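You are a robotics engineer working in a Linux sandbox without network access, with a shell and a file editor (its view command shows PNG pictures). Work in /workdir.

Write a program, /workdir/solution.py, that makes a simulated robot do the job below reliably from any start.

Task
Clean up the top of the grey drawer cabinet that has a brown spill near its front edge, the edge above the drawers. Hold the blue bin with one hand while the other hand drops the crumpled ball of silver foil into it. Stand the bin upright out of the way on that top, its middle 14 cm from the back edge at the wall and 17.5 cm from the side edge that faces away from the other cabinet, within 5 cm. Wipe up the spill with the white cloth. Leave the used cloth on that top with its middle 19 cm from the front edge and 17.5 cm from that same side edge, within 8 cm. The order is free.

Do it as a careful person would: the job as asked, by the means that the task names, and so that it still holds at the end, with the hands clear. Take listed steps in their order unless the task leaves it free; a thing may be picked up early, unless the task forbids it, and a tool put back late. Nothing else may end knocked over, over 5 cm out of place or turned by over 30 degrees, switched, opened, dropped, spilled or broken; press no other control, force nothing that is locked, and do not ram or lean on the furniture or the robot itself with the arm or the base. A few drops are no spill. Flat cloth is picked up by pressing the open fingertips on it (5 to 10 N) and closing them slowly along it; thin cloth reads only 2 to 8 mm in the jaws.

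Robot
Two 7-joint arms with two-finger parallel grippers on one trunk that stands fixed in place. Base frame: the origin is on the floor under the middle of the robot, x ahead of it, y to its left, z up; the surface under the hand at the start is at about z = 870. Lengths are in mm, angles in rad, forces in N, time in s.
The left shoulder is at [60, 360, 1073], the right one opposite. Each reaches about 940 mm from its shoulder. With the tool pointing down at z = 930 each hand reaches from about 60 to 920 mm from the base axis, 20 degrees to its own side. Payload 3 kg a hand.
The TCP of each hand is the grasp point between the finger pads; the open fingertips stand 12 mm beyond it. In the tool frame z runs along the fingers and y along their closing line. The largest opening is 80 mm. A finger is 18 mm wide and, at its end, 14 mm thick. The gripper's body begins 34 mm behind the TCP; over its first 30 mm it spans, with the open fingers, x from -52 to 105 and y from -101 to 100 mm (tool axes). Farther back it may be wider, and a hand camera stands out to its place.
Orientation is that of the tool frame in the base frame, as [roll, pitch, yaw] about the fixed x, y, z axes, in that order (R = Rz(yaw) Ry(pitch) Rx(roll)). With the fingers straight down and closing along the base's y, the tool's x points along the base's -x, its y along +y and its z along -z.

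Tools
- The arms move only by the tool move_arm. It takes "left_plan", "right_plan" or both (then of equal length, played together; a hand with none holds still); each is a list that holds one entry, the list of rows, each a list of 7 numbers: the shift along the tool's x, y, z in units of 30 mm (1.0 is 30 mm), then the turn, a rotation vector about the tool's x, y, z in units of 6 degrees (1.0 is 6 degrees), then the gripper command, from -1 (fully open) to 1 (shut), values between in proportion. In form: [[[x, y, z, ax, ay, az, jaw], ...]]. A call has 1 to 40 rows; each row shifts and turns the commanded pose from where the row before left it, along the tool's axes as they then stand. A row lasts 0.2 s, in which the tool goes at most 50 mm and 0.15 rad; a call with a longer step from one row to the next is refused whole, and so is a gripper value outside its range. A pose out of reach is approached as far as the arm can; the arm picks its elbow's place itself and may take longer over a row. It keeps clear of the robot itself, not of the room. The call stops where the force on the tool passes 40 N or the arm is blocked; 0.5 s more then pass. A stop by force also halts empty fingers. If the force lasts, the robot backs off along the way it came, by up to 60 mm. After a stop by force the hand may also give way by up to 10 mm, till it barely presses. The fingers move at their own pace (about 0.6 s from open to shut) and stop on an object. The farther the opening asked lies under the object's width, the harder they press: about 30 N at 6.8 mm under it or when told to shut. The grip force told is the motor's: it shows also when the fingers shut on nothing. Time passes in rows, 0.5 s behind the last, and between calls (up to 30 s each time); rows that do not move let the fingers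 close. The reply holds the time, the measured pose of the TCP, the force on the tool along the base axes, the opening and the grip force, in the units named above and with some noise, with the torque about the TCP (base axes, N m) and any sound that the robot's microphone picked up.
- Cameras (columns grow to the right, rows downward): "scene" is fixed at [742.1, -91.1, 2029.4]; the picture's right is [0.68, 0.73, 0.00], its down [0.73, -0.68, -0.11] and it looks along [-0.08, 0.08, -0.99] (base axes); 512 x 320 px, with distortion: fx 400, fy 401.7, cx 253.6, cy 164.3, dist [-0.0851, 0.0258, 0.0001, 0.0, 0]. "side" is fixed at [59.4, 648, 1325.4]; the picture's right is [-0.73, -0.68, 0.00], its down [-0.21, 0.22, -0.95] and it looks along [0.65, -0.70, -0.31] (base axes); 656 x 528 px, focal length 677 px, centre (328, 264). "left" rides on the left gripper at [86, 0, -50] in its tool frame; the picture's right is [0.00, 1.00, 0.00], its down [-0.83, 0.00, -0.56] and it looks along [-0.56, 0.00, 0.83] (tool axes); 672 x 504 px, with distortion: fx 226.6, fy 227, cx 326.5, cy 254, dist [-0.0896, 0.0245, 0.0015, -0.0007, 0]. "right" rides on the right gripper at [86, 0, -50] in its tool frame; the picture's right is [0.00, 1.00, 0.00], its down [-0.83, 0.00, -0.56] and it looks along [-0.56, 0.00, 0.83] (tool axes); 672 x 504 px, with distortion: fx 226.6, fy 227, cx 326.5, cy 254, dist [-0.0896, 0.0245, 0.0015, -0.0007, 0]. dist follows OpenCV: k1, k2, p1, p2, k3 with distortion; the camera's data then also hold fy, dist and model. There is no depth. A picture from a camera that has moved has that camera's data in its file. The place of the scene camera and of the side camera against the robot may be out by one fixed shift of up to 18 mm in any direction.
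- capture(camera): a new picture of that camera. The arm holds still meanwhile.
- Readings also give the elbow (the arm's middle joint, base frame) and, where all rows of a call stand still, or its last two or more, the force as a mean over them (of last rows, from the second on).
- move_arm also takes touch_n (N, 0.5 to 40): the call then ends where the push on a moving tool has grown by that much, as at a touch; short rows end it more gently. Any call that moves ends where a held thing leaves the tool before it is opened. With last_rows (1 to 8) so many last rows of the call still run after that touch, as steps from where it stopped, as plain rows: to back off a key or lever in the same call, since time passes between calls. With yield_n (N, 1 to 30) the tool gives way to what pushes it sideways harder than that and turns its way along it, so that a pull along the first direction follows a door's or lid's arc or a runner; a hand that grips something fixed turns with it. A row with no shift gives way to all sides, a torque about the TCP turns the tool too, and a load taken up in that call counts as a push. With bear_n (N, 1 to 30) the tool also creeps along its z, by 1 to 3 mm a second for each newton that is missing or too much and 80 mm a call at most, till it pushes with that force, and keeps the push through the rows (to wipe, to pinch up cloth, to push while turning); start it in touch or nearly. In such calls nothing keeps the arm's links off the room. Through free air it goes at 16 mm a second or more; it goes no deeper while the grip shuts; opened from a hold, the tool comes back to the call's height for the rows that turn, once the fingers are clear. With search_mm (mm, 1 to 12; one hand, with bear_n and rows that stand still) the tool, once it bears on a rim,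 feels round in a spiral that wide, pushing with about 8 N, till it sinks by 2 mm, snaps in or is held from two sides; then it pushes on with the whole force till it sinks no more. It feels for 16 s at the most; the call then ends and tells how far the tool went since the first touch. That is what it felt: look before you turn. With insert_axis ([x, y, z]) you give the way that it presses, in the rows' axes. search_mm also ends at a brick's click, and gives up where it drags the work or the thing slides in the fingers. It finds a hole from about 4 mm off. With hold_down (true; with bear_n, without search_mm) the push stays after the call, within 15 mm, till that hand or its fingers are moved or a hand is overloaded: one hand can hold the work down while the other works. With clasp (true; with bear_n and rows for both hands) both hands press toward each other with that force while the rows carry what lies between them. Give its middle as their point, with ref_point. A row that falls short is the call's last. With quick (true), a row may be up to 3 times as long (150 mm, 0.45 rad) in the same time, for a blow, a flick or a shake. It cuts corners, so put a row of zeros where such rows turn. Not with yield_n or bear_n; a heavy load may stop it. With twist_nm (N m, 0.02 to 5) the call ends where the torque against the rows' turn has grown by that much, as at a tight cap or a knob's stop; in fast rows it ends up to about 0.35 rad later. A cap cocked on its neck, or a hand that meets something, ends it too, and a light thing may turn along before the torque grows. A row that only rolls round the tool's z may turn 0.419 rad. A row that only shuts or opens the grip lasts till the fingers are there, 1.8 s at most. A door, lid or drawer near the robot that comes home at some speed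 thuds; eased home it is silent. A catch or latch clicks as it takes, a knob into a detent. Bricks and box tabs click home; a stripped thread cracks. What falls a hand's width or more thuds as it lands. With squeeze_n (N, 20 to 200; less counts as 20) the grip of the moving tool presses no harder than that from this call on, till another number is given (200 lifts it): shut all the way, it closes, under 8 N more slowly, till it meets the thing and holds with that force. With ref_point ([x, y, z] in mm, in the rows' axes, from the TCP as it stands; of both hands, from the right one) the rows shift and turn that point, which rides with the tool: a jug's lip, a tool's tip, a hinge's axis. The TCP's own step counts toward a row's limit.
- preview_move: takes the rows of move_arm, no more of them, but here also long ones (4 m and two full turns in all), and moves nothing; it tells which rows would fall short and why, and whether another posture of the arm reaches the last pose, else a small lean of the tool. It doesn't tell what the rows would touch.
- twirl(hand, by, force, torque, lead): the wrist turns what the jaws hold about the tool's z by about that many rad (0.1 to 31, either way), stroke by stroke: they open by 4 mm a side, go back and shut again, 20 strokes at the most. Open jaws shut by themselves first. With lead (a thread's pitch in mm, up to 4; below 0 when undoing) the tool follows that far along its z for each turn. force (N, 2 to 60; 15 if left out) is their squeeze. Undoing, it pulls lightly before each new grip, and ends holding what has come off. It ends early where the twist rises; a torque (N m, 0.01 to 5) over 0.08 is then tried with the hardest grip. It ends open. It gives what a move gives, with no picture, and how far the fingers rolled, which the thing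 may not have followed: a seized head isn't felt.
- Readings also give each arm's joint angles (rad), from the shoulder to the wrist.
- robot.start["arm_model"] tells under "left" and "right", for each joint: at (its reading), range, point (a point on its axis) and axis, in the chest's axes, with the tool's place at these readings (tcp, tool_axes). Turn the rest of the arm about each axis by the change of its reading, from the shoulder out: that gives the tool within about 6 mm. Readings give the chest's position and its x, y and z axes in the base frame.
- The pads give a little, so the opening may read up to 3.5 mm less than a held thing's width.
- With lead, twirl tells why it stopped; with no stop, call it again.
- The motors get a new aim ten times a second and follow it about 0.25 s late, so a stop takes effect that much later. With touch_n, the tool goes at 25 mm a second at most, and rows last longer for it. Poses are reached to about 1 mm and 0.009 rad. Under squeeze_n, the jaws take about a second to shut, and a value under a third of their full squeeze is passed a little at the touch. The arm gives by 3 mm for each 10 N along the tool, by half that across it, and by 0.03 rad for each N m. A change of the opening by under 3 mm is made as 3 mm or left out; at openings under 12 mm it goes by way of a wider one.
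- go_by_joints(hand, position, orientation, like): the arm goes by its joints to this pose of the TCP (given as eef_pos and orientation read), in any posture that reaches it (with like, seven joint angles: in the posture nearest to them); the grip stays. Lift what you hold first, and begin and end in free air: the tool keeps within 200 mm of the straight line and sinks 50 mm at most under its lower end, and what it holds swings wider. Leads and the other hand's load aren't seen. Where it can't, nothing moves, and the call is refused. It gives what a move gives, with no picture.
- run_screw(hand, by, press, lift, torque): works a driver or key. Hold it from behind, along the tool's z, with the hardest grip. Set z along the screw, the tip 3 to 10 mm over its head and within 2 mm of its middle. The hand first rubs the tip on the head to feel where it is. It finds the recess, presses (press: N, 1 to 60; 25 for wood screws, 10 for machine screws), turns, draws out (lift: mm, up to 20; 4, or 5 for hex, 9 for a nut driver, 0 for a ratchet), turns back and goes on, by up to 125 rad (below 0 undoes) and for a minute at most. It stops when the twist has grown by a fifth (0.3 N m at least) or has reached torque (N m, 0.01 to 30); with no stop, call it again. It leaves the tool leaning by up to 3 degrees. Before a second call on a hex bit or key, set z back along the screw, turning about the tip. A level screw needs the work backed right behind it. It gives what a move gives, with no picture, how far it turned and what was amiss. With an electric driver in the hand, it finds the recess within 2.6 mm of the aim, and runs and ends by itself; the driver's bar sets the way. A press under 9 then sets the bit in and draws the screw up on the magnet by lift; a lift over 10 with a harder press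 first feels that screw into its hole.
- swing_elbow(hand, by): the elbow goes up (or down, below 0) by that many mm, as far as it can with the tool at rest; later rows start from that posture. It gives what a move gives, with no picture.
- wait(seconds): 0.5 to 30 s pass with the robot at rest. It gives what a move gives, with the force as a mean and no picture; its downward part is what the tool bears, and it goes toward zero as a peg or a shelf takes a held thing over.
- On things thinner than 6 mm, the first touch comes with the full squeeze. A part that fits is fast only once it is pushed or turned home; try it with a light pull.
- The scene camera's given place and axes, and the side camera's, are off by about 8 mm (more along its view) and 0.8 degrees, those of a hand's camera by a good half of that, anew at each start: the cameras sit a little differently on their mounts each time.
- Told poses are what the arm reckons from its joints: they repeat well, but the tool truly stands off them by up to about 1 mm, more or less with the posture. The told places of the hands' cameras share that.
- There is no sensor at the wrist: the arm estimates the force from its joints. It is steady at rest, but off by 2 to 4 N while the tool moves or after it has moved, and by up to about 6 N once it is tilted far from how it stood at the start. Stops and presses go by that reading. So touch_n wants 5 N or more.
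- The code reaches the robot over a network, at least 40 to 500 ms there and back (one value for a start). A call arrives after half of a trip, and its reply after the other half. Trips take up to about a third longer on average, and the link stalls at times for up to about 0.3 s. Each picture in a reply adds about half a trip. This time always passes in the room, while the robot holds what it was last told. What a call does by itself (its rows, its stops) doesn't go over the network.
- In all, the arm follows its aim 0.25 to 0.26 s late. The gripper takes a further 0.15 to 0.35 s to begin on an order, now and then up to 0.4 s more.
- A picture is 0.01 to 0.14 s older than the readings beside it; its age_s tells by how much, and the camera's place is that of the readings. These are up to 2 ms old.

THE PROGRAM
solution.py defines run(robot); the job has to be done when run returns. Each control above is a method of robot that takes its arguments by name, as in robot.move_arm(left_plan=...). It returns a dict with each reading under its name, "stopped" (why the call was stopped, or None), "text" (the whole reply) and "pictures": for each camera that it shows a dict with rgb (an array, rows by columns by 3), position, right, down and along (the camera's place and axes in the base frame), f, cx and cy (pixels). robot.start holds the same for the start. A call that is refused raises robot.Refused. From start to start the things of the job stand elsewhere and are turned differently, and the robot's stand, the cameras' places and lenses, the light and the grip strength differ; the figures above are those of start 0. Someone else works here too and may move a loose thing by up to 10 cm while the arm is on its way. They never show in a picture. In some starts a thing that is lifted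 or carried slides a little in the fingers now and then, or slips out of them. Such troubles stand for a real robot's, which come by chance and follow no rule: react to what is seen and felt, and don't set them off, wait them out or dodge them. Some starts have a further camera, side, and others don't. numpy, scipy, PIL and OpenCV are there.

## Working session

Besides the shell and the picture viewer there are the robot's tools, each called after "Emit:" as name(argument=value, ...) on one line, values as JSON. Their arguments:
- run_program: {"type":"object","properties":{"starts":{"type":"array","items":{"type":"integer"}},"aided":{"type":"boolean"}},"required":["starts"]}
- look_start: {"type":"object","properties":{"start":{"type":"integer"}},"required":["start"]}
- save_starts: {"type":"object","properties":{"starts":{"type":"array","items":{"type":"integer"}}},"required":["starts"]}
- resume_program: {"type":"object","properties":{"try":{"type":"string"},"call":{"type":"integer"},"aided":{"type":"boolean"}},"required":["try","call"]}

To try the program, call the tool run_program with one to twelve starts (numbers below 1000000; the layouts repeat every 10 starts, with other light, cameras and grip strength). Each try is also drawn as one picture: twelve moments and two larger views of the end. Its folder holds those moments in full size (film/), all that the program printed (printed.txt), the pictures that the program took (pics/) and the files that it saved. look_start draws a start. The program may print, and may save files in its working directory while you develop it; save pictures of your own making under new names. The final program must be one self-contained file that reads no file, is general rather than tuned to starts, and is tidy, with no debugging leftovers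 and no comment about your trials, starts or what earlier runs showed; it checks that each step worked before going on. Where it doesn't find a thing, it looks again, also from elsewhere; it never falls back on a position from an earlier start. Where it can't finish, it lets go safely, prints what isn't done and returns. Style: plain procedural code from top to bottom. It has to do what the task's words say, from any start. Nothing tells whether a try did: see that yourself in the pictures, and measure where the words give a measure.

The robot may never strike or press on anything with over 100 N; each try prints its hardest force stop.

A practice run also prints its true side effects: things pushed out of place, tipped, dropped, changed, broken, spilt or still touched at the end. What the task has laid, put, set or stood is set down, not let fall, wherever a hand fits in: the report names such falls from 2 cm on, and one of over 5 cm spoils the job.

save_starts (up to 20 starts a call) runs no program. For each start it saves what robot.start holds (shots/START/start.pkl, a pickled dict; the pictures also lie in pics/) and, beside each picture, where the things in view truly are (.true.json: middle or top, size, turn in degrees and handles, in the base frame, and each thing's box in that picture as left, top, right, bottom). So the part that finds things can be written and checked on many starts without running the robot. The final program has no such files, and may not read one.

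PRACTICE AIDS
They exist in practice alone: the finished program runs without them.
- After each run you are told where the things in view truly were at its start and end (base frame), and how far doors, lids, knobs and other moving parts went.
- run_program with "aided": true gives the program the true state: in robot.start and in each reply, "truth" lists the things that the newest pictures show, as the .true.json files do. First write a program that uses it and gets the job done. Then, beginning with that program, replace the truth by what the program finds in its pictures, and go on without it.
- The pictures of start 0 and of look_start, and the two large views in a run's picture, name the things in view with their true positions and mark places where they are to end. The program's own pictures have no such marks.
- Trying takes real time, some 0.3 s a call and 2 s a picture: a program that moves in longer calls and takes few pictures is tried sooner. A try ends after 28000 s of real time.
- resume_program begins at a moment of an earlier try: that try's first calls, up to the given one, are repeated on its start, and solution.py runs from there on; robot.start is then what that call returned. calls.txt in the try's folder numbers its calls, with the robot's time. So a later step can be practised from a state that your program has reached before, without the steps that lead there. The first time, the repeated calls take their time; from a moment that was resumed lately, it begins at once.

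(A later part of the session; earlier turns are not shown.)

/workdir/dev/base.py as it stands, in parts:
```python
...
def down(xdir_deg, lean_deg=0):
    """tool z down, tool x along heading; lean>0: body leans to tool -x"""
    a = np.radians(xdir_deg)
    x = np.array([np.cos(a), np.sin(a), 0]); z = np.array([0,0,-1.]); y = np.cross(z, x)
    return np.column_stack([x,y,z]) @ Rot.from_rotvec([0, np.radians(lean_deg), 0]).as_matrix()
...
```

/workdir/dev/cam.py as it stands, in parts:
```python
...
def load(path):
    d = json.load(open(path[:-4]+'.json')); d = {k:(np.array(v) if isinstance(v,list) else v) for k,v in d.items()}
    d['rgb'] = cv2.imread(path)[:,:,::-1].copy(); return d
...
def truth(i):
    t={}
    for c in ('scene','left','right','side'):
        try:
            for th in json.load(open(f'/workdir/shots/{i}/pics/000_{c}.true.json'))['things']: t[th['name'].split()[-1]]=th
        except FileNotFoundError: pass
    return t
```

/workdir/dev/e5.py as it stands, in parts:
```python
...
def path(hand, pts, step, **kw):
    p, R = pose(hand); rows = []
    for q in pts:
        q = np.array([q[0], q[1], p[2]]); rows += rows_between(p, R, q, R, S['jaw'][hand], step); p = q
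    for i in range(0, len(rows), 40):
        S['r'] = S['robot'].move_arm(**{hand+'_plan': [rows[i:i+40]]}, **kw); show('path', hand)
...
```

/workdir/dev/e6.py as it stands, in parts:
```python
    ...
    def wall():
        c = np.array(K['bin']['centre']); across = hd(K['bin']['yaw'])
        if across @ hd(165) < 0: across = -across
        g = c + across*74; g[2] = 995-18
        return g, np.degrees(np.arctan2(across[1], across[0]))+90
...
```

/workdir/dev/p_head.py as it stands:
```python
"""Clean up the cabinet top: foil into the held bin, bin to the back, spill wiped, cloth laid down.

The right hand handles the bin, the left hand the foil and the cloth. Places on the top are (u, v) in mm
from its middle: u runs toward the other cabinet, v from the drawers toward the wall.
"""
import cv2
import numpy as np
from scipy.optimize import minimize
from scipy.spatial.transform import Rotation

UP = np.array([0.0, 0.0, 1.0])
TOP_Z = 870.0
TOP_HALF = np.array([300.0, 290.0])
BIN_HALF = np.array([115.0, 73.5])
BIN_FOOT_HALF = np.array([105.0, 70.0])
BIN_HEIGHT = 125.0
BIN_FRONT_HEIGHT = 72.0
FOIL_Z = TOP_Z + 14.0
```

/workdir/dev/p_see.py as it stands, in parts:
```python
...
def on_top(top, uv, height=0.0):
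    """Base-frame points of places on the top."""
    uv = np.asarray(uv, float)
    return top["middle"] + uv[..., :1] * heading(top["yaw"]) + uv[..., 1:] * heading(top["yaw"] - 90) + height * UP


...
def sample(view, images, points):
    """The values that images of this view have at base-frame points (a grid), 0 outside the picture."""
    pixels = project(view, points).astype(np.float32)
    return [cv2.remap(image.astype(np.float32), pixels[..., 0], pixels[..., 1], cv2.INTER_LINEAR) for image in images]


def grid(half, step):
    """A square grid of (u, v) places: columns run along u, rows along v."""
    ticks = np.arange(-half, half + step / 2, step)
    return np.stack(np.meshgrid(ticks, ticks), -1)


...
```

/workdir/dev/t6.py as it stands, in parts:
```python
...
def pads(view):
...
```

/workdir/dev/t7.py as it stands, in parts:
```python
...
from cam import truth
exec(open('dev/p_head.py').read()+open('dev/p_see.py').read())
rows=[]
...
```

View /workdir/view/a.png

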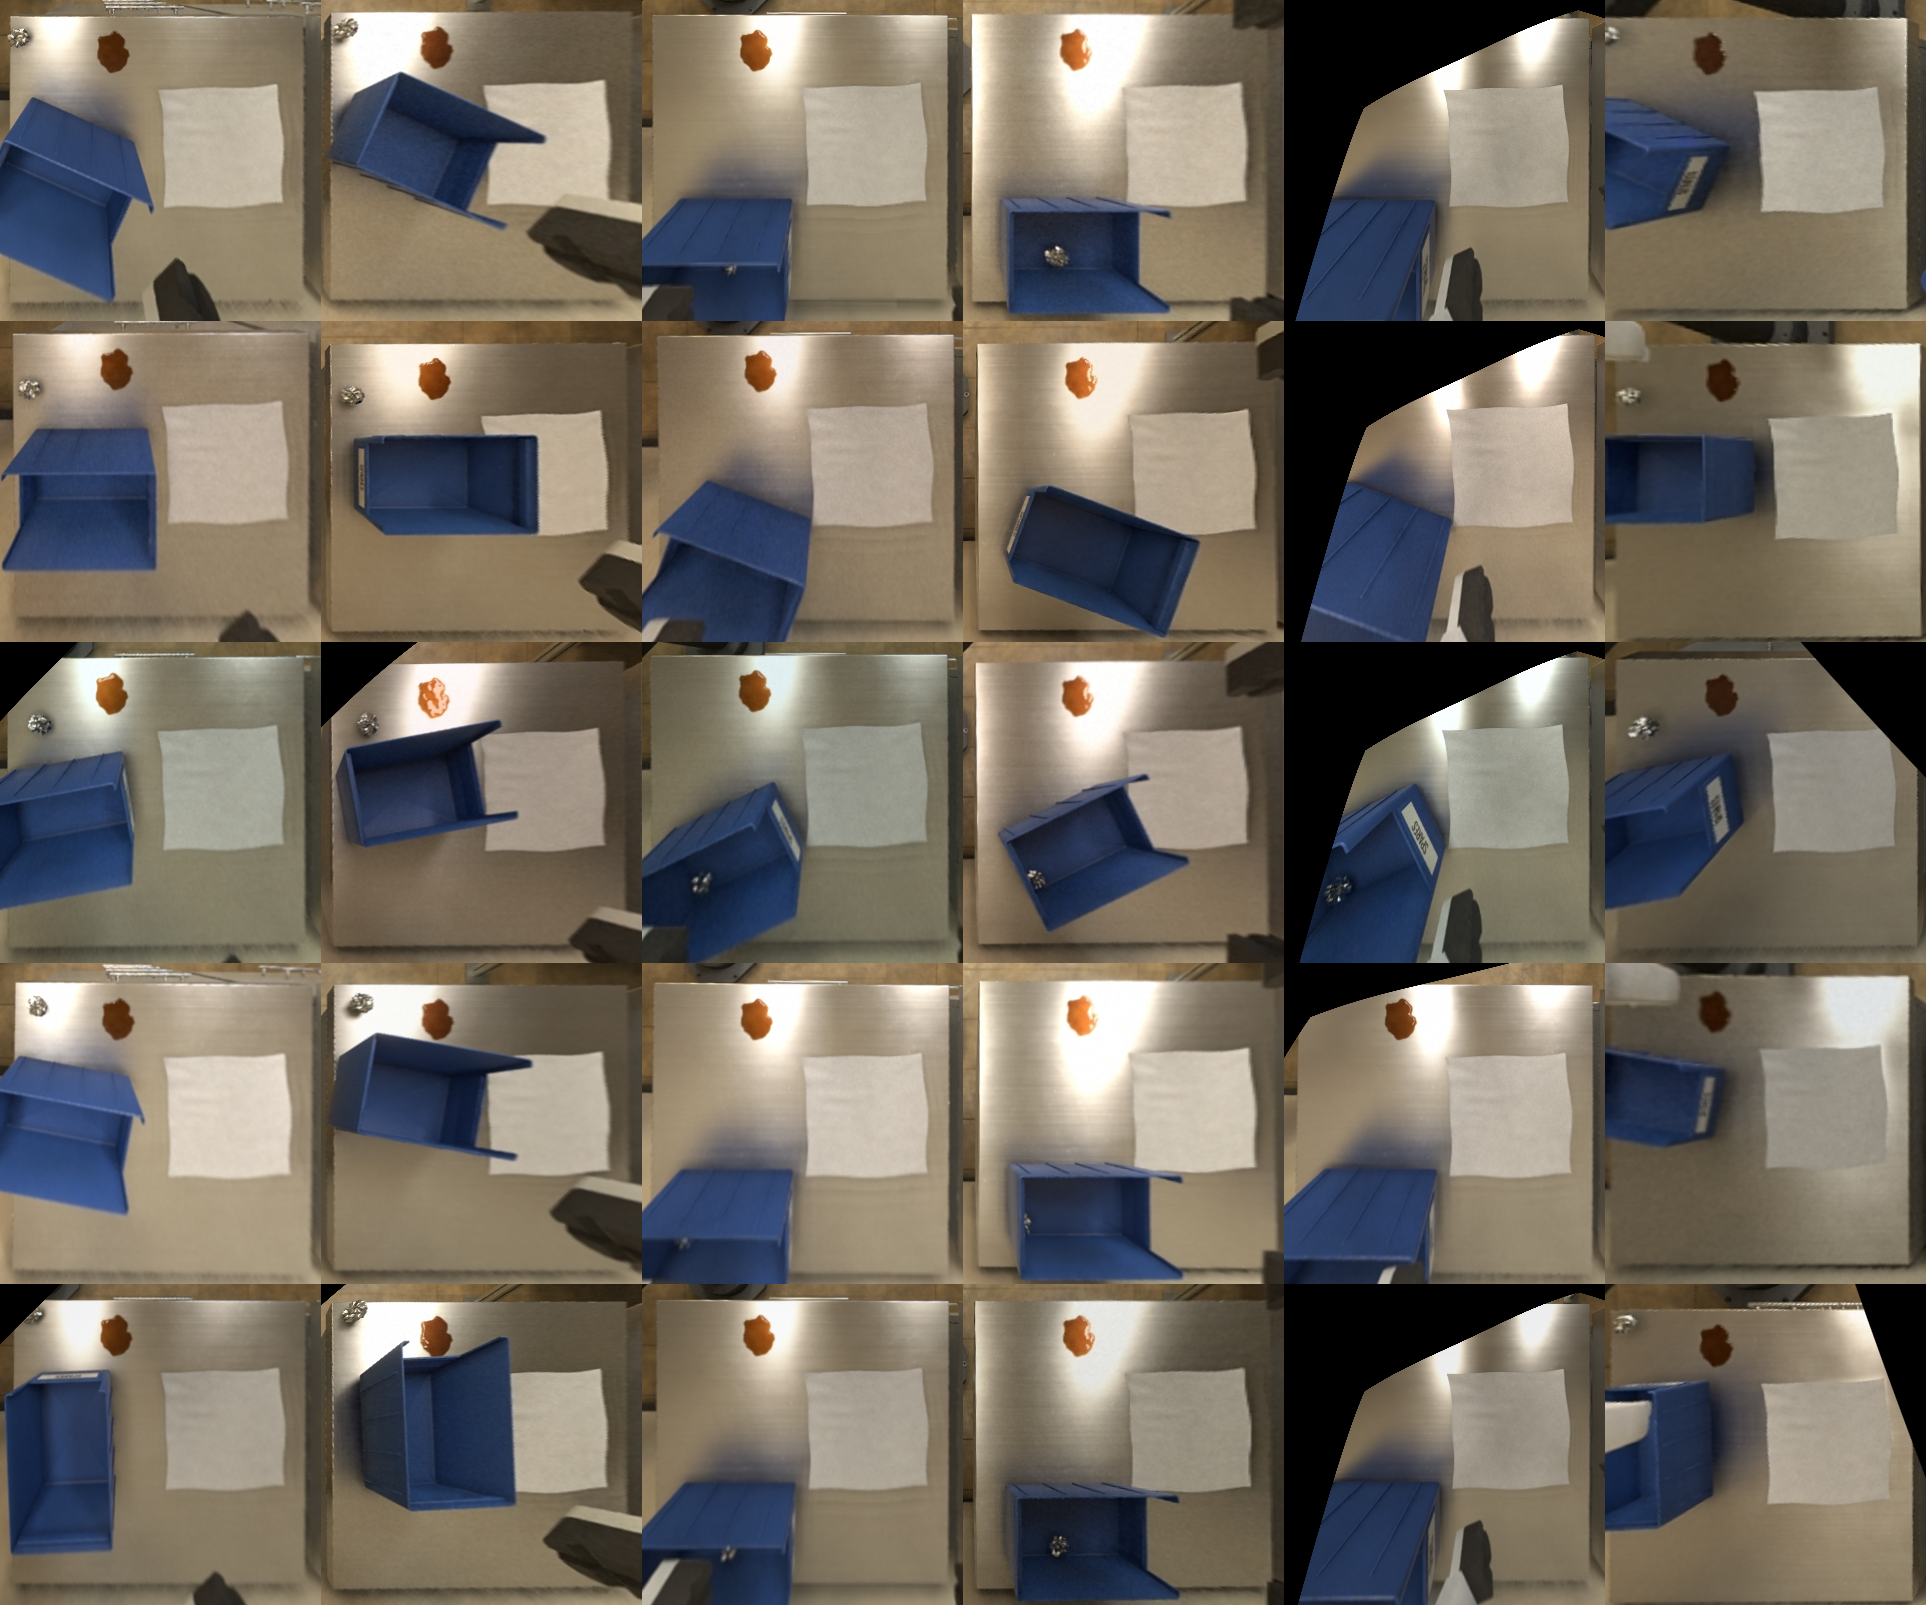

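```bash
cd /workdir; ls runs/006_start16/pics; cat dev/e5.py | head -60; cat > dev/t8.py <<'E'
import sys,time,glob; sys.path.insert(0,'dev')
from cam import truth,load
exec(open('dev/p_head.py').read()+open('dev/p_see.py').read())
T={'middle':np.array(truth(16)['worktop']['top']),'yaw':45}
fs=sorted(glob.glob('runs/00[56]_start16/pics/*_right.png'))+sorted(glob.glob('runs/00[56]_start16/pics/*_left.png'))+['runs/004_start16/pics/049_left.png']
ims=[]
for f in fs:
    p=load(f); im=np.clip(sample(p,[p['rgb']],on_top(T,grid(320,1.6)))[0],0,255).astype(np.uint8).copy()
    cv2.putText(im,f[5:8]+f[-14:],(5,390),0,.6,(255,0,0)); ims.append(im)
while len(ims)%4: ims.append(ims[0]*0)
cv2.imwrite('view/a.png',np.vstack([np.hstack(ims[k:k+4]) for k in range(0,len(ims),4)])[:,:,::-1])
E
python3 dev/t8.py
```

```text
070_right.json
070_right.png
073_right.json
073_right.png
075_right.json
075_right.png
083_left.json
083_left.png
086_left.json
086_left.png
089_right.json
089_right.png
091_right.json
091_right.png
def cap(*cams):
    for c in cams: r = S['robot'].capture(camera=c)
    return r
def path(hand, pts, step, **kw):
    p, R = pose(hand); rows = []
    for q in pts:
        q = np.array([q[0], q[1], p[2]]); rows += rows_between(p, R, q, R, S['jaw'][hand], step); p = q
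    for i in range(0, len(rows), 40):
        S['r'] = S['robot'].move_arm(**{hand+'_plan': [rows[i:i+40]]}, **kw); show('path', hand)
def run(robot):
    begin(robot); t0=time.time()
    T = np.array([783,80,870.]); U, V, Z = hd(45), hd(-45), np.array([0,0,1.])
    sp = T - U*90 - V*212
    def closeup():
        move('right', sp+Z*150-U*60+V*20, down(215)); cap('right')
        move('right', sp+Z*130-U*170+V*60, down(200, -40)); cap('right')
        move('right', [450,-200,1250], down(200))
    closeup()
    move('left', sp+U*70+Z*40-V*30, down(135), step=25)
    move('left', sp+U*70+Z*10-V*30, step=4, touch_n=6)
    pts=[]
    for k,v in enumerate((-30,-10,10,30)):
        a=[sp+U*70+V*v, sp-U*70+V*v]
        pts+= a if k%2==0 else a[::-1]
    path('left', pts[1:], 16, bear_n=7); cap('left')
    move('left', pose('left')[0]+Z*60, step=15)
    move('left', T+Z*100+U*130-V*100, step=25); r=cap('left'); print(thing(r,'cloth'), time.time()-t0)
    closeup()
```

View /workdir/view/a.png

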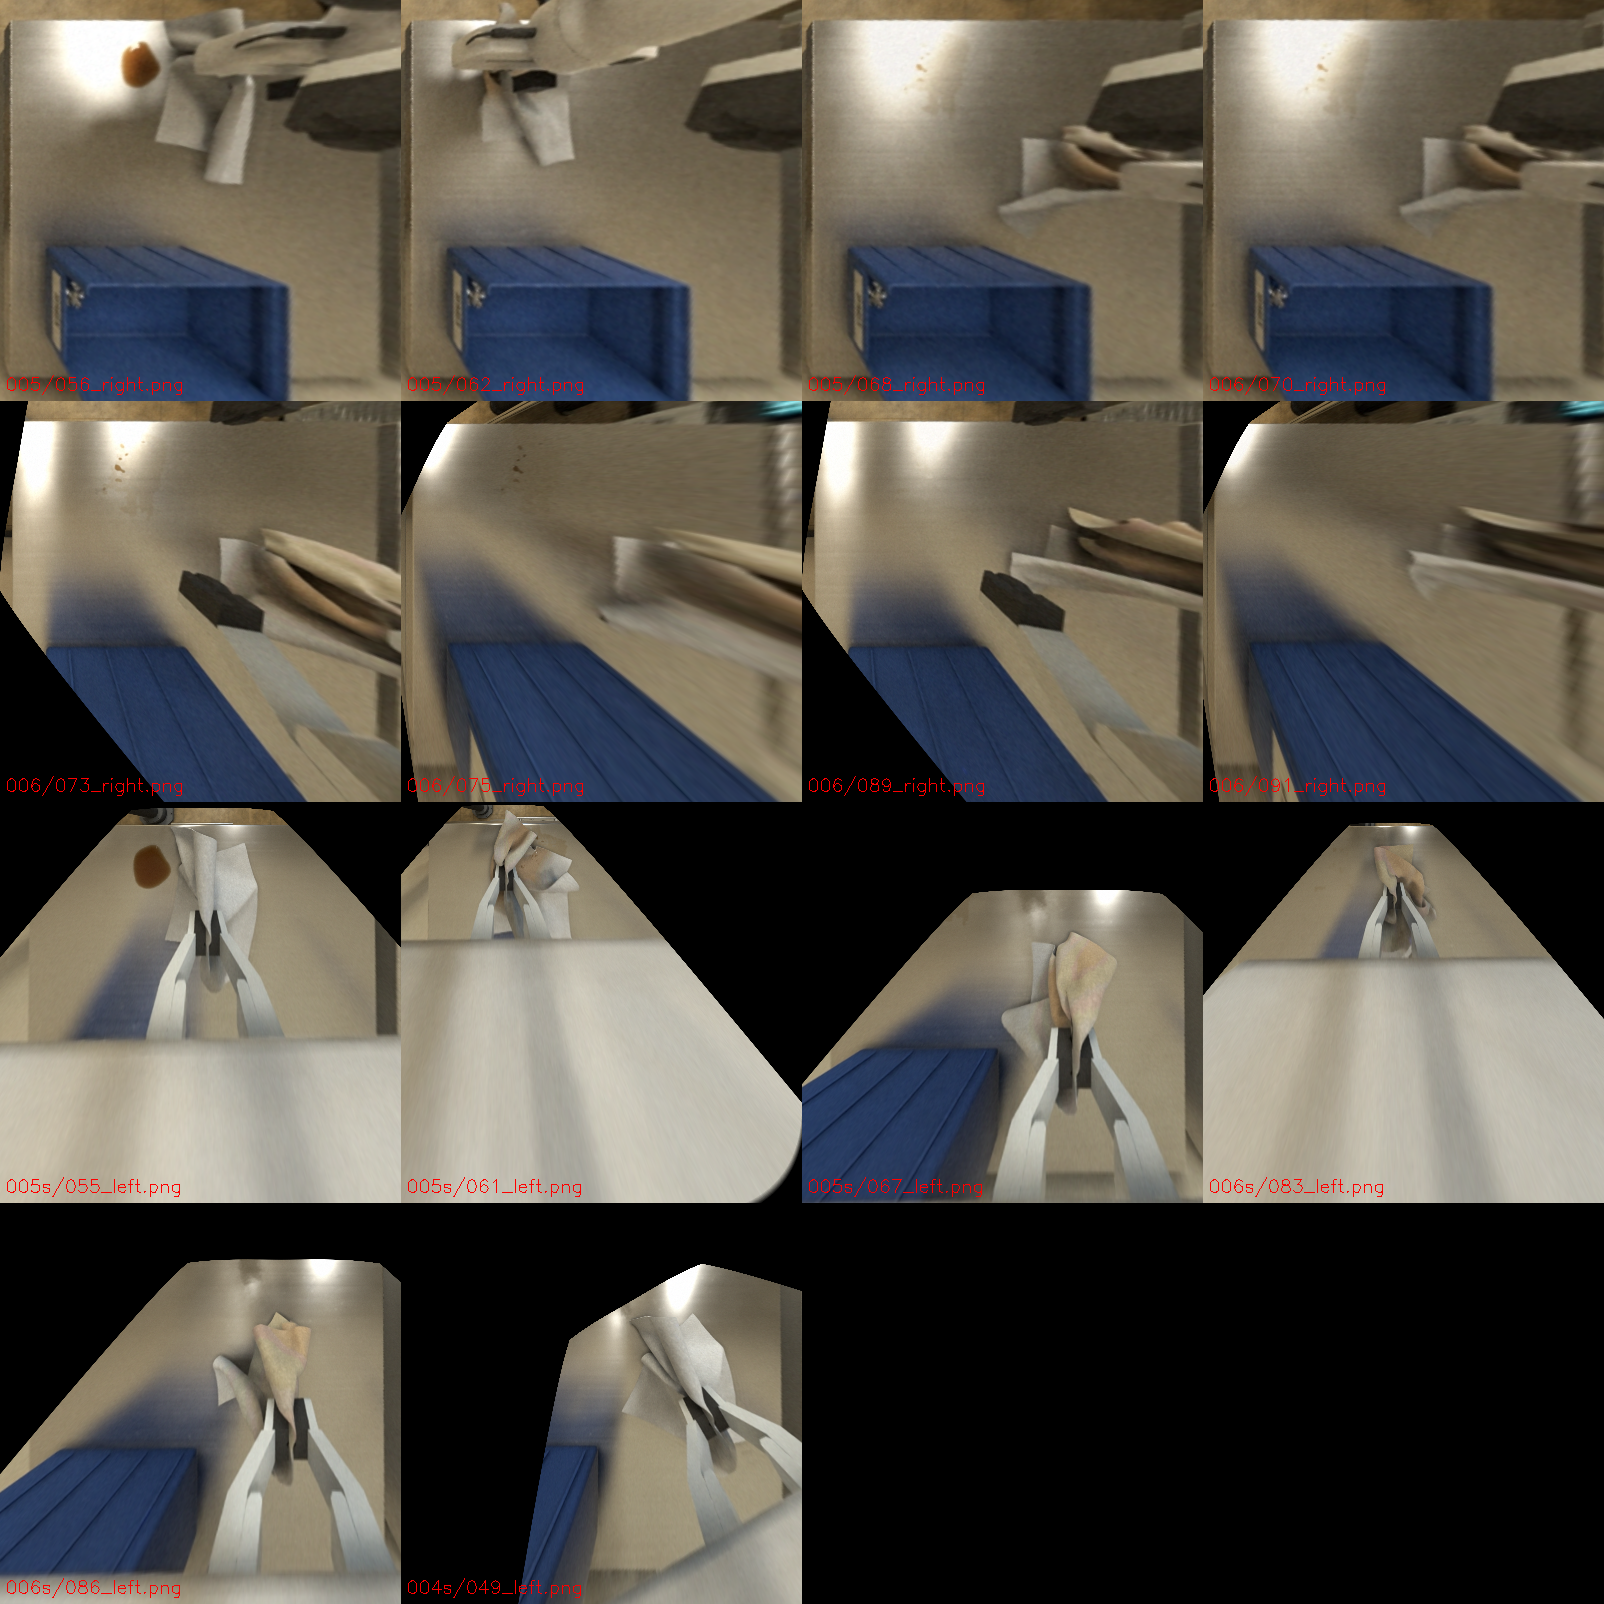

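```bash
cd /workdir; cp dev/p_see.py dev/p_see_old.py; cat > dev/p_head.py <<'E'
"""Clean up the cabinet top: foil into the held bin, bin to the back, spill wiped, cloth laid down.

The right hand handles the bin, the left hand the foil and the cloth. Lengths are in mm, angles in degrees.
Places on the top are (u, v) from its middle: u runs toward the other cabinet, v from the drawers toward the wall.
A hand's pose is (x, y, z, turn, lean x, lean y): the TCP, the heading of the tool's x, and the lean of the
gripper's body away from the vertical. The bin's pose is (x, y, heading of its low front).
"""
import cv2
import numpy as np
from scipy.optimize import minimize
from scipy.spatial.transform import Rotation

UP = np.array([0.0, 0.0, 1.0])
HANDS = ("left", "right")
SHOULDER = {"left": np.array([60.0, 360.0, 1073.0]), "right": np.array([60.0, -360.0, 1073.0])}
MIDDLE_TURN = {"left": 125.0, "right": 270.0}
PAD_SPAN = 90.2
PAD_DEPTH = 2.4
OPEN, SHUT = -1.0, 1.0
TRIES = 5

TOP_Z = 870.0
TOP_HALF = np.array([300.0, 290.0])
BIN_HALF = np.array([115.0, 73.5])
BIN_FOOT_HALF = np.array([105.0, 70.0])
BIN_HEIGHT = 125.0
BIN_FRONT_HEIGHT = 72.0
FOIL_HEIGHT = 14.0

BIN_GOAL = np.array([175.0 - TOP_HALF[0], TOP_HALF[1] - 140.0])
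CLOTH_GOAL = np.array([175.0 - TOP_HALF[0], 190.0 - TOP_HALF[1]])

E
cat > dev/p_see.py <<'E'

# ---------------------------------------------------------------- geometry

def heading(degrees):
    return np.array([np.cos(np.radians(degrees)), np.sin(np.radians(degrees)), 0.0])


def heading_of(vector):
    return np.degrees(np.arctan2(vector[1], vector[0]))


def nearest_angle(angle, reference, period=360.0):
    return reference + (angle - reference + period / 2) % period - period / 2


def on_top(top, uv, height=0.0):
    """Base-frame points of places on the top."""
    uv = np.asarray(uv, float)
    return top["middle"] + uv[..., :1] * heading(top["yaw"]) + uv[..., 1:] * heading(top["yaw"] - 90) + height * UP


def top_uv(top, points):
    offset = np.asarray(points)[..., :2] - top["middle"][:2]
    return np.stack([offset @ heading(top["yaw"])[:2], offset @ heading(top["yaw"] - 90)[:2]], -1)


def inside_top(uv, margin):
    return (np.abs(uv) < TOP_HALF - margin).all(-1)


def grid(half, step):
    """A square grid of (u, v) places: columns run along u, rows along v."""
    ticks = np.arange(-half, half + step / 2, step)
    return np.stack(np.meshgrid(ticks, ticks), -1)


def box(xs, ys, zs):
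    return np.array([[x, y, z] for x in xs for y in ys for z in zs], float)


def bin_points(bin_pose, local):
    """Base-frame points of points in the bin's axes: x toward its low front, z up from the top."""
    x, y, yaw = bin_pose
    return np.array([x, y, TOP_Z]) + np.asarray(local, float) @ np.array([heading(yaw), heading(yaw + 90), UP])


def gap_to_bin(bin_pose, points):
    """The level distance of points from the bin's walls, below 0 inside them."""
    offset = np.asarray(points)[..., :2] - bin_pose[:2]
    beyond = np.abs(offset @ np.array([heading(bin_pose[2]), heading(bin_pose[2] + 90)])[:, :2].T) - BIN_HALF
    return np.linalg.norm(np.maximum(beyond, 0), axis=-1) + np.minimum(beyond.max(-1), 0)


def tool_points(reading, hand, local):
    """Base-frame points of points in a hand's tool frame."""
    return Rotation.from_euler("xyz", reading[hand + "_orientation"]).apply(local) + reading[hand + "_eef_pos"]


# ---------------------------------------------------------------- pictures

def project(view, points):
    """Pixels of base-frame points; what lies behind the camera lands far outside the picture."""
    rays = np.asarray(points, float) - view["position"]
    depth = np.maximum(rays @ view["along"], 1e-3)
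    x, y = rays @ view["right"] / depth, rays @ view["down"] / depth
    shrink = np.minimum(1.0, 2.5 / np.maximum(np.hypot(x, y), 1e-9))
    x, y = x * shrink, y * shrink
    k1, k2, p1, p2, k3 = view["dist"]
    r2 = x * x + y * y
    radial = 1 + r2 * (k1 + r2 * (k2 + r2 * k3))
    column = view["f"] * (x * radial + 2 * p1 * x * y + p2 * (r2 + 2 * x * x)) + view["cx"]
    row = view["fy"] * (y * radial + p1 * (r2 + 2 * y * y) + 2 * p2 * x * y) + view["cy"]
    return np.stack([column, row], -1)


def ray_to(view, mask):
    """The base-frame ray through the middle of a mask, one unit long along the camera's axis."""
    matrix = np.array([[view["f"], 0, view["cx"]], [0, view["fy"], view["cy"]], [0, 0, 1.0]])
    pixel = np.argwhere(mask).mean(0)[::-1].reshape(1, 1, 2).copy()
    x, y = cv2.undistortPoints(pixel, matrix, view["dist"])[0, 0]
    return view["along"] + x * view["right"] + y * view["down"]


def blur(image, sigma):
    return cv2.GaussianBlur(image.astype(np.float32), (0, 0), sigma)


def slopes(image):
    return cv2.Sobel(image, cv2.CV_32F, 1, 0) / 8, cv2.Sobel(image, cv2.CV_32F, 0, 1) / 8


def grow(mask, radius):
    disc = cv2.getStructuringElement(cv2.MORPH_ELLIPSE, (2 * int(radius) + 1,) * 2)
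    return cv2.dilate(mask.astype(np.uint8), disc) > 0


def shrink(mask, radius):
    return ~grow(~mask, radius)


def largest_blob(mask):
    """The largest connected part of a mask, with its holes filled."""
    outlines = cv2.findContours(mask.astype(np.uint8), cv2.RETR_EXTERNAL, cv2.CHAIN_APPROX_SIMPLE)[0]
    blob = np.zeros(mask.shape, np.uint8)
    if outlines:
        cv2.drawContours(blob, [max(outlines, key=cv2.contourArea)], -1, 1, -1)
    return blob > 0


def shadow_of(view, points):
    """The pixels that the convex hull of base-frame points covers."""
    mask = np.zeros(view["light"].shape, np.uint8)
    points = points[(points - view["position"]) @ view["along"] > 5]
    if len(points) > 2:
        cv2.fillConvexPoly(mask, cv2.convexHull(np.round(project(view, points)).astype(np.int32)), 1)
    return mask > 0


def make_view(reading, hand, camera_shift=(0.0, 0.0, 0.0)):
    """A hand camera's picture with its log brightness, its log of blue over red and the pixels that no hand hides."""
    picture = reading["pictures"][hand]
    view = {key: np.array(picture[key], float) for key in ("position", "right", "down", "along")}
    view.update(f=picture["f"], fy=picture.get("fy", picture["f"]), cx=picture["cx"], cy=picture["cy"],
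                dist=np.array(picture.get("dist", np.zeros(5)), float))
    view["position"] += np.asarray(camera_shift) @ np.array([view["right"], view["down"], view["along"]])
    colour = np.log(blur(picture["rgb"], 0.7) + 6)
    view["light"] = colour.mean(2)
    view["blue"] = colour[..., 2] - colour[..., 0]
    view["free"] = np.ones(view["light"].shape, bool)
    view["free"][int(view["cy"] + 0.75 * view["f"]):] = False
    for owner in HANDS:
        half = reading[owner + "_grip_width"] / 2
        finger = np.vstack([box((-12, 12), (half - 4, half + 16), (-12, 15)), box((-16, 16), (half, half + 42), (-36,))])
        parts = [finger, finger * [1, -1, 1]]
        if owner != hand:
            parts += [box((-55, 110), (-105, 105), (-32, -105)), box((-65, 65), (-65, 65), (-105, -330))]
        for part in parts:
            view["free"] &= ~shadow_of(view, tool_points(reading, owner, part))
    return view


def find_camera_shift(reading, hand):
    """How far a hand's camera sits from its told place (camera axes), from where it sees the dark open finger pads."""
    view = make_view(reading, hand)
    rays = []
    for side in (-1, 1):
        window = shadow_of(view, tool_points(reading, hand, box((-14, 14), (side * 30, side * 62), (-14, 16))))
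        dark, bright = np.percentile(view["light"][window], [5, 60])
        pad = shrink(grow(window & (view["light"] < (dark + bright) / 2), 2), 2)
        pad = largest_blob(grow(shrink(pad, 11), 11))
        if not 1000 < pad.sum() < 3200:
            return np.zeros(3)
        rays.append(ray_to(view, pad))
    depth = PAD_SPAN / np.linalg.norm(rays[1] - rays[0])
    shift = tool_points(reading, hand, [0, 0, PAD_DEPTH]) - depth * np.mean(rays, 0) - view["position"]
    return np.array([view["right"], view["down"], view["along"]]) @ shift * (np.linalg.norm(shift) < 25)


def beside_bin(views, bin_pose):
    """The views with the standing bin left out."""
    if bin_pose is None:
        return views
    a, b = BIN_HALF + 5
    corners = bin_points(bin_pose, box(np.linspace(-a, a, 9), np.linspace(-b, b, 7), (0, BIN_HEIGHT / 2, BIN_HEIGHT + 4)))
    return [{**view, "free": view["free"] & ~shadow_of(view, corners)} for view in views]


def flatten(view, points):
    """The brightness and blueness that a view shows at a grid of base-frame points, and which of them it sees."""
    pixels = project(view, points).astype(np.float32)
    light, blue, seen = (cv2.remap(view[key].astype(np.float32), pixels[..., 0], pixels[..., 1], cv2.INTER_LINEAR)
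                         for key in ("light", "blue", "free"))
    return light, blue, seen > 0.99


# ---------------------------------------------------------------- finding the bin

def bin_faces(lift):
    """Outlines of the floor and the four walls, subdivided so that they bend with the lens."""
    corners = np.array([[1, 1, 1], [-1, 1, 1], [-1, -1, 1], [1, -1, 1]])
    foot, rim = corners * [*BIN_FOOT_HALF, 0], corners * [*BIN_HALF, BIN_HEIGHT]
    faces = [foot]
    for k, share in enumerate([1, 1, 1, BIN_FRONT_HEIGHT / BIN_HEIGHT]):
        upper = foot + share * (rim - foot)
        faces.append(np.array([foot[k], foot[(k + 1) % 4], upper[(k + 1) % 4], upper[k]]))
    return lift * UP + [np.vstack([np.linspace(f[k], f[(k + 1) % 4], 8, endpoint=False) for k in range(4)]) for f in faces]


def find_bin(views, guess=None, lift=0.0):
    """The pose of the upright bin whose outline matches the blue in the views, or None."""
    evidence = []
    for view in views:
        blue = largest_blob(shrink(grow(view["blue"] > 0.28, 1), 1))
        # Shaded outer walls and the bin's mirror image in the steel are equally faint blue: they count neither way.
        faint = grow(shrink((view["blue"] > 0.03) & ~grow(blue, 1), 1), 1)
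        counted = view["free"] & ~faint
        if (blue & counted).sum() > 2500:
            evidence.append((view, (blue & counted).astype(np.uint8), counted.astype(np.uint8)))
    if not evidence:
        return None
    faces = bin_faces(lift)

    def mismatch(bin_pose):
        total = 0.0
        for view, blue, counted in evidence:
            outline = np.zeros_like(blue)
            for face in project(view, bin_points(bin_pose, faces)):
                cv2.fillPoly(outline, [np.round(face * 16).astype(np.int32)], 1, shift=4)
            outline &= counted
            total += cv2.countNonZero(outline ^ blue) / cv2.countNonZero(outline | blue)
        return total / len(evidence)

    def refine(start, reach, calls):
        simplex = np.vstack([start, start + np.diag([reach, reach, reach / 2])])
        return minimize(mismatch, start, method="Nelder-Mead",
                        options={"initial_simplex": simplex, "maxfev": calls, "xatol": 0.3, "fatol": 1e-4})

    fits = [] if guess is None else [refine(np.array(guess, float), 8, 120)]
    if not fits or fits[0].fun > 0.06:
        rays = [(view["position"], ray_to(view, blue)) for view, blue, _ in evidence]
        middle = np.mean([eye + ray * (TOP_Z + lift + 70 - eye[2]) / min(ray[2], -0.2) for eye, ray in rays], 0)
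        rough = [refine(np.array([*middle[:2], yaw]), 30, 50) for yaw in range(0, 360, 45)]
        fits += [refine(fit.x, 8, 120) for fit in sorted(rough, key=lambda fit: fit.fun)[:4]]
    best = min(fits, key=lambda fit: fit.fun)
    NOTE("bin fit", best.fun)
    return best.x if best.fun < 0.16 else None


# ---------------------------------------------------------------- finding the top

def fit_rectangle(views, frame, slack, step):
    """The score and the best place, within slack of the frame's middle, of the top's outline."""
    uv = grid(TOP_HALF.max() + slack + 4 * step, step)
    across_u, across_v = np.zeros((2, *uv.shape[:2]), np.float32)
    run = 1 + int(30 / step)
    for view in views:
        light, blue, seen = flatten(view, on_top(frame, uv))
        seen = shrink(seen, 3)
        (light_u, light_v), (blue_u, blue_v) = slopes(blur(light, 2.5 / step)), slopes(blur(blue, 2.5 / step))
        rise_u = np.hypot(cv2.blur(light_u, (1, run)), 2 * cv2.blur(blue_u, (1, run))) / step
        rise_v = np.hypot(cv2.blur(light_v, (run, 1)), 2 * cv2.blur(blue_v, (run, 1))) / step
        across_u += seen * np.maximum(rise_u - rise_v, 0) / (rise_u + 0.015)
        across_v += seen * np.maximum(rise_v - rise_u, 0) / (rise_v + 0.015)
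    nu, nv = np.round(TOP_HALF / step).astype(int)
    sides, ends = cv2.blur(across_u, (1, 2 * nv + 1)), cv2.blur(across_v, (2 * nu + 1, 1))
    score = np.roll(sides, nu, 1) + np.roll(sides, -nu, 1) + np.roll(ends, nv, 0) + np.roll(ends, -nv, 0)
    score[np.abs(uv).max(-1) > slack] = 0
    peak = np.unravel_index(np.argmax(score), score.shape)
    return score[peak] / (4 * len(views)), {"middle": on_top(frame, uv[peak]), "yaw": frame["yaw"]}


def refine_top(views, top):
    for turns, slack, step in ((np.arange(-3, 3.1, 1), 30, 2.5), (np.arange(-0.75, 0.8, 0.25), 10, 2.0)):
        score, top = max((fit_rectangle(views, {**top, "yaw": top["yaw"] + turn}, slack, step) for turn in turns),
                         key=lambda fit: fit[0])
    NOTE("top fit", score)
    return top if score > 0.2 else None


def find_top(views, bin_pose):
    """The top that the bin stands on, turned so that the spill lies near its front edge, or None."""
    middle = bin_points(bin_pose, [0, 0, 0])
    fits = [fit_rectangle(views, {"middle": middle, "yaw": yaw}, 280, 5.0) for yaw in np.arange(0, 90, 2.0)]
    top = max(fits, key=lambda fit: fit[0])[1]
    spill = find_spill(views, top)
    if spill is None:
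        return None
    yaw = min(top["yaw"] + 90 * np.arange(4), key=lambda yaw: top_uv({**top, "yaw": yaw}, spill.mean(0))[1])
    return refine_top(views, {**top, "yaw": yaw})


# ---------------------------------------------------------------- finding the spill, the foil and the cloth

def find_spill(views, top):
    """Base-frame points that the spill covers, or None."""
    uv = grid(300, 2.0)
    total, count = np.zeros((2, *uv.shape[:2]), np.float32)
    for view in views:
        _, blue, seen = flatten(view, on_top(top, uv))
        seen &= inside_top(uv, 20)
        if seen.any():
            total += seen * (np.median(blue[seen]) - blue)
            count += seen
    blob = largest_blob(shrink(grow(total / np.maximum(count, 1) > 0.35, 6), 6))
    return on_top(top, uv[blob]) if blob.sum() > 200 else None


def find_traces(view, top, spill):
    """Base-frame points of the brown that is left where the spill was; None if the view doesn't show that place."""
    uv = top_uv(top, spill.mean(0)) + grid(130, 1.0)
    _, blue, seen = flatten(view, on_top(top, uv))
    seen &= inside_top(uv, 8)
    near = seen & (np.abs(uv - top_uv(top, spill.mean(0))) < np.ptp(top_uv(top, spill), axis=0) / 2 + [45, 20]).all(-1)
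    if not flatten(view, spill[None])[2].all():
        return None
    levels = np.clip(128 + 100 * np.where(seen, blue, np.median(blue[near])), 0, 255).astype(np.uint8)
    brown = (cv2.medianBlur(levels, 25) - blur(levels, 1.2)) / 100
    thick = np.median(blue[seen]) - blur(blue, 1.2) > 0.45
    NOTE("traces", brown[shrink(near, 3)].max(), [(brown[shrink(near, 3)] > t).sum() for t in (0.06, 0.08, 0.1, 0.15)])
    return on_top(top, uv[shrink(near, 3) & ((brown > 0.1) | thick)])


def find_foil(views, top, allowed):
    """The middle of the ball of glittering facets among the base-frame points that are allowed, or None."""
    uv = grid(340, 1.0)
    points = on_top(top, uv, FOIL_HEIGHT)
    strong, body, count = np.zeros((3, *uv.shape[:2]), np.float32)
    for view in views:
        light, blue, seen = flatten(view, points)
        seen = shrink(seen, 5)
        gx, gy = slopes(blur(light, 1.2) - blur(light, 3.5))
        xx, yy, xy = blur(gx * gx, 3.5), blur(gy * gy, 3.5), blur(gx * gy, 3.5)
        rough = np.sqrt(np.maximum((xx + yy) / 2 - np.hypot((xx - yy) / 2, xy), 0)) * seen
        rough[grow((blur(blue, 2) < -0.85) & inside_top(uv, 15), 10)] = 0
        strong += blur(np.clip(rough / 0.03, 0, 1) ** 2, 10)
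        body += blur(np.clip(rough / 0.02, 0, 1) ** 2, 12)
        count += blur(seen, 10)
    score = strong / np.maximum(count, 0.8) * allowed(points)
    peak = np.unravel_index(np.argmax(score), score.shape)
    NOTE("foil", score[peak], score[np.linalg.norm(uv - uv[peak], axis=-1) > 50].max())
    if score[peak] < 0.3:
        return None
    body *= np.linalg.norm(uv - uv[peak], axis=-1) < 15
    return points[np.unravel_index(np.argmax(body), body.shape)]


def find_cloth(views, top, spill=None):
    """The middle of what is bounded by sharp edges on the steel, whose glare is soft, or None."""
    uv = grid(300, 2.0)
    clear = inside_top(uv, 16)
    if spill is not None:
        clear &= np.linalg.norm(uv - top_uv(top, spill.mean(0)), axis=-1) > np.linalg.norm(spill - spill.mean(0), axis=1).max() + 14
    edges = np.zeros(uv.shape[:2], bool)
    for view in views:
        light, blue, seen = flatten(view, on_top(top, uv, 5))
        seen = shrink(seen, 4) & clear
        if seen.sum() < 2000:
            continue
        fine, coarse = (np.hypot(np.hypot(*slopes(blur(light, sigma))), 2 * np.hypot(*slopes(blur(blue, sigma))))
                        for sigma in (1.2, 4.0))
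        sharp = seen & (fine - 1.3 * coarse > max(0.008, 2.5 * np.median(fine[seen] - coarse[seen])))
        _, labels, stats, _ = cv2.connectedComponentsWithStats(sharp.astype(np.uint8))
        edges |= sharp & (stats[:, 2:4].max(1) > 14)[labels]
    edges &= largest_blob(grow(edges, 14))
    NOTE("cloth edges", edges)
    if edges.sum() < 150:
        return None
    hull = cv2.moments(cv2.convexHull(uv[edges].astype(np.float32)))
    NOTE("cloth area", hull["m00"])
    return on_top(top, np.array([hull["m10"], hull["m01"]]) / hull["m00"]) if hull["m00"] > 6000 else None

E
cat > dev/lib.py <<'E'
import sys,time,glob,pickle,os
sys.path.insert(0,'/workdir/dev')
from cam import truth,load
exec(open('/workdir/dev/p_head.py').read()+open('/workdir/dev/p_see.py').read())
np.set_printoptions(precision=0, suppress=True, linewidth=200)
N={}
def NOTE(k,*a): N[k]=a if len(a)>1 else a[0]
def yawerr(a,b,per=360): return (a-(b-90)+per/2)%per-per/2
def start(i):
    st=pickle.load(open(f'/workdir/shots/{i}/start.pkl','rb'))
    return st,{h:find_camera_shift(st,h) for h in HANDS}
def logview(e,sh):
    h=min(HANDS,key=lambda h:np.linalg.norm(np.array(e['pic']['position'])-e['r'][h+'_eef_pos']))
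    v=make_view({**e['r'],'pictures':{h:e['pic']}},h,sh[h]); v['rgb']=e['pic']['rgb']; return v
def tr(e): return {th['name'].split()[-1]:th for th in e['truth']}
def tile(ims,cols,f='view/a.png',s=1):
    ims=list(ims)
    while len(ims)%cols: ims.append(ims[0]*0)
    cv2.imwrite(f,cv2.resize(np.vstack([np.hstack(ims[k:k+cols]) for k in range(0,len(ims),cols)])[:,:,::-1],None,fx=s,fy=s,interpolation=cv2.INTER_AREA))
def rect(v,T,half=300,step=2.,h=0):
    px=project(v,on_top(T,grid(half,step),h)).astype(np.float32)
    return cv2.remap(v['rgb'],px[...,0],px[...,1],cv2.INTER_LINEAR)
E
cat > dev/t1.py <<'E'
exec(open('/workdir/dev/lib.py').read())
ims=[]
for i in range(int(sys.argv[1]),int(sys.argv[2])):
    st,sh=start(i); t=truth(i)
    views=[make_view(st,c,sh[c]) for c in HANDS]
    b=find_bin(views)
    s=f"{i} sh {sh['left']}{sh['right']} bin {b[:2]-t['bin']['centre'][:2]} {yawerr(b[2],t['bin']['yaw']):.0f} {N['bin fit']:.2f}"
    views=beside_bin(views,b)
    top=find_top(views,b)
    T={'middle':np.array(t['worktop']['top']),'yaw':45}
    f=find_foil(views,top,lambda p:inside_top(top_uv(top,p),0)); sp=find_spill(views,top)
    c=find_cloth(views,top,sp)
    s+=f" top {top_uv(T,top['middle'])} {top['yaw']:.1f} {N['top fit']:.2f} spill {top_uv(top,sp.mean(0))} foil {None if f is None else (f-t['wad']['centre'])[:2]} {N['foil'][0]:.2f} {N['foil'][1]:.2f} cloth {None if c is None else (c-t['cloth']['centre'])[:2]} {N['cloth area']:.0f}"
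    views[0]['rgb']=st['pictures']['left']['rgb']; im=rect(views[0],top); im[N['cloth edges']]=(255,0,0); ims.append(im)
    print(s)
tile(ims,5)
E
python3 dev/t1.py 0 20
```

```text
0 sh [ 1. -2. -1.][ 4.  4. 14.] bin [-1. -2.] 0 0.04 top [-3.  7.] 45.2 0.49 spill [ -88. -218.] foil [-4. -3.] 0.84 0.33 cloth [-22.  30.] 81848
1 sh [ 2. -2.  1.][ 2. -1.  8.] bin [ 3. -1.] 1 0.06 top [1. 3.] 44.8 0.41 spill [ -91. -216.] foil [ 8. -2.] 0.84 0.16 cloth [-10.  37.] 87406
2 sh [-5.  1. -4.][ 4. -2. 10.] bin [-2. -2.] -0 0.07 top [-2. -0.] 44.8 0.48 spill [ -90. -217.] foil [2. 1.] 0.62 0.16 cloth [-15.  29.] 72968
3 sh [  9.  -3. -11.][2. 3. 3.] bin [ 0. -4.] -0 0.05 top [-0.  3.] 44.8 0.46 spill [ -91. -216.] foil None 0.28 0.13 cloth [-11.  36.] 74886
4 sh [8. 2. 0.][ 2.  1. -4.] bin [-4. -1.] -0 0.04 top [-7. -1.] 45.0 0.43 spill [ -87. -218.] foil [-4. -0.] 0.58 0.14 cloth [-29.  26.] 77780
5 sh [ 3. -0.  1.][-0. -3.  3.] bin [ 3. -1.] 0 0.03 top [2. 3.] 44.8 0.48 spill [ -91. -216.] foil [ 2. -1.] 0.70 0.16 cloth [-8.  9.] 70294
6 sh [ 2. -2. -5.][ -3.   0. -11.] bin [-3. -1.] -0 0.04 top [-4. -4.] 45.0 0.45 spill [ -88. -215.] foil [-4. -0.] 0.69 0.15 cloth [-4. -6.] 64604
7 sh [1. 0. 3.][-3. -2.  6.] bin [-3. -0.] 1 0.05 top [-3. -6.] 45.2 0.43 spill [ -88. -212.] foil [-3.  2.] 0.68 0.10 cloth [-6. -1.] 63836
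8 sh [-1.  2.  5.][ 0. -5. -6.] bin [ 1. -1.] 0 0.04 top [-2.  2.] 44.0 0.43 spill [ -92. -218.] foil [6. 1.] 0.83 0.19 cloth [-11.   7.] 69178
9 sh [ 0. -2.  6.][ 3. -5. -4.] bin [0. 2.] -0 0.05 top [-1. -5.] 45.0 0.53 spill [ -88. -213.] foil [-1.  0.] 0.49 0.17 cloth [-3.  1.] 75632
10 sh [-0.  0. 16.][-3.  4.  3.] bin [-0. -1.] -0 0.04 top [-2.  0.] 44.5 0.51 spill [ -91. -214.] foil [-3. -1.] 0.76 0.15 cloth [-3. -1.] 61240
11 sh [ 2. -1.  4.][ 1. -1.  5.] bin [1. 1.] 0 0.03 top [-1. -3.] 45.2 0.46 spill [ -89. -214.] foil [-2. -3.] 0.68 0.18 cloth [-49.  20.] 96724
12 sh [ 0. -1. -8.][ 1. -2. -5.] bin [0. 1.] 1 0.05 top [ 4. -1.] 45.0 0.49 spill [ -91. -217.] foil [1. 2.] 0.67 0.15 cloth [-1.  3.] 64984
13 sh [0. 0. 0.][0. 3. 5.] bin [ 1. -1.] -0 0.04 top [-2.  4.] 45.0 0.48 spill [ -91. -218.] foil [-2. -4.] 0.56 0.24 cloth [-19.  19.] 71742
14 sh [ 4. -2.  7.][-1. -2.  7.] bin [1. 1.] -0 0.03 top [0. 1.] 44.8 0.50 spill [ -89. -215.] foil [2. 0.] 0.77 0.14 cloth [ 0. -2.] 63772
15 sh [0. 6. 6.][-0. -1.  9.] bin [-1. -0.] 1 0.04 top [-2. -3.] 44.8 0.44 spill [ -90. -214.] foil [-3.  2.] 0.51 0.15 cloth [-8. 11.] 86738
16 sh [ -6.   2. -10.][-1.  6. -1.] bin [ 0. -1.] -1 0.03 top [0. 1.] 45.0 0.47 spill [ -91. -216.] foil [-1. -1.] 0.67 0.23 cloth [-13.  11.] 72486
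17 sh [2. 3. 4.][ 1. -0.  7.] bin [2. 1.] 1 0.03 top [ 3. -2.] 45.0 0.47 spill [ -92. -216.] foil [2. 1.] 0.74 0.11 cloth [-17.  35.] 81234
18 sh [-1.  8. -2.][ 4. -4. -5.] bin [-1. -3.] 1 0.04 top [-3.  5.] 44.5 0.42 spill [ -92. -220.] foil [5. 0.] 0.84 0.16 cloth [-24.  31.] 83258
19 sh [ -1.  -4. -10.][-2.  1.  1.] bin [-1. -5.] 0 0.02 top [-3.  2.] 45.2 0.50 spill [ -90. -217.] foil [ 1. -4.] 0.59 0.17 cloth [-31.  19.] 80238
```

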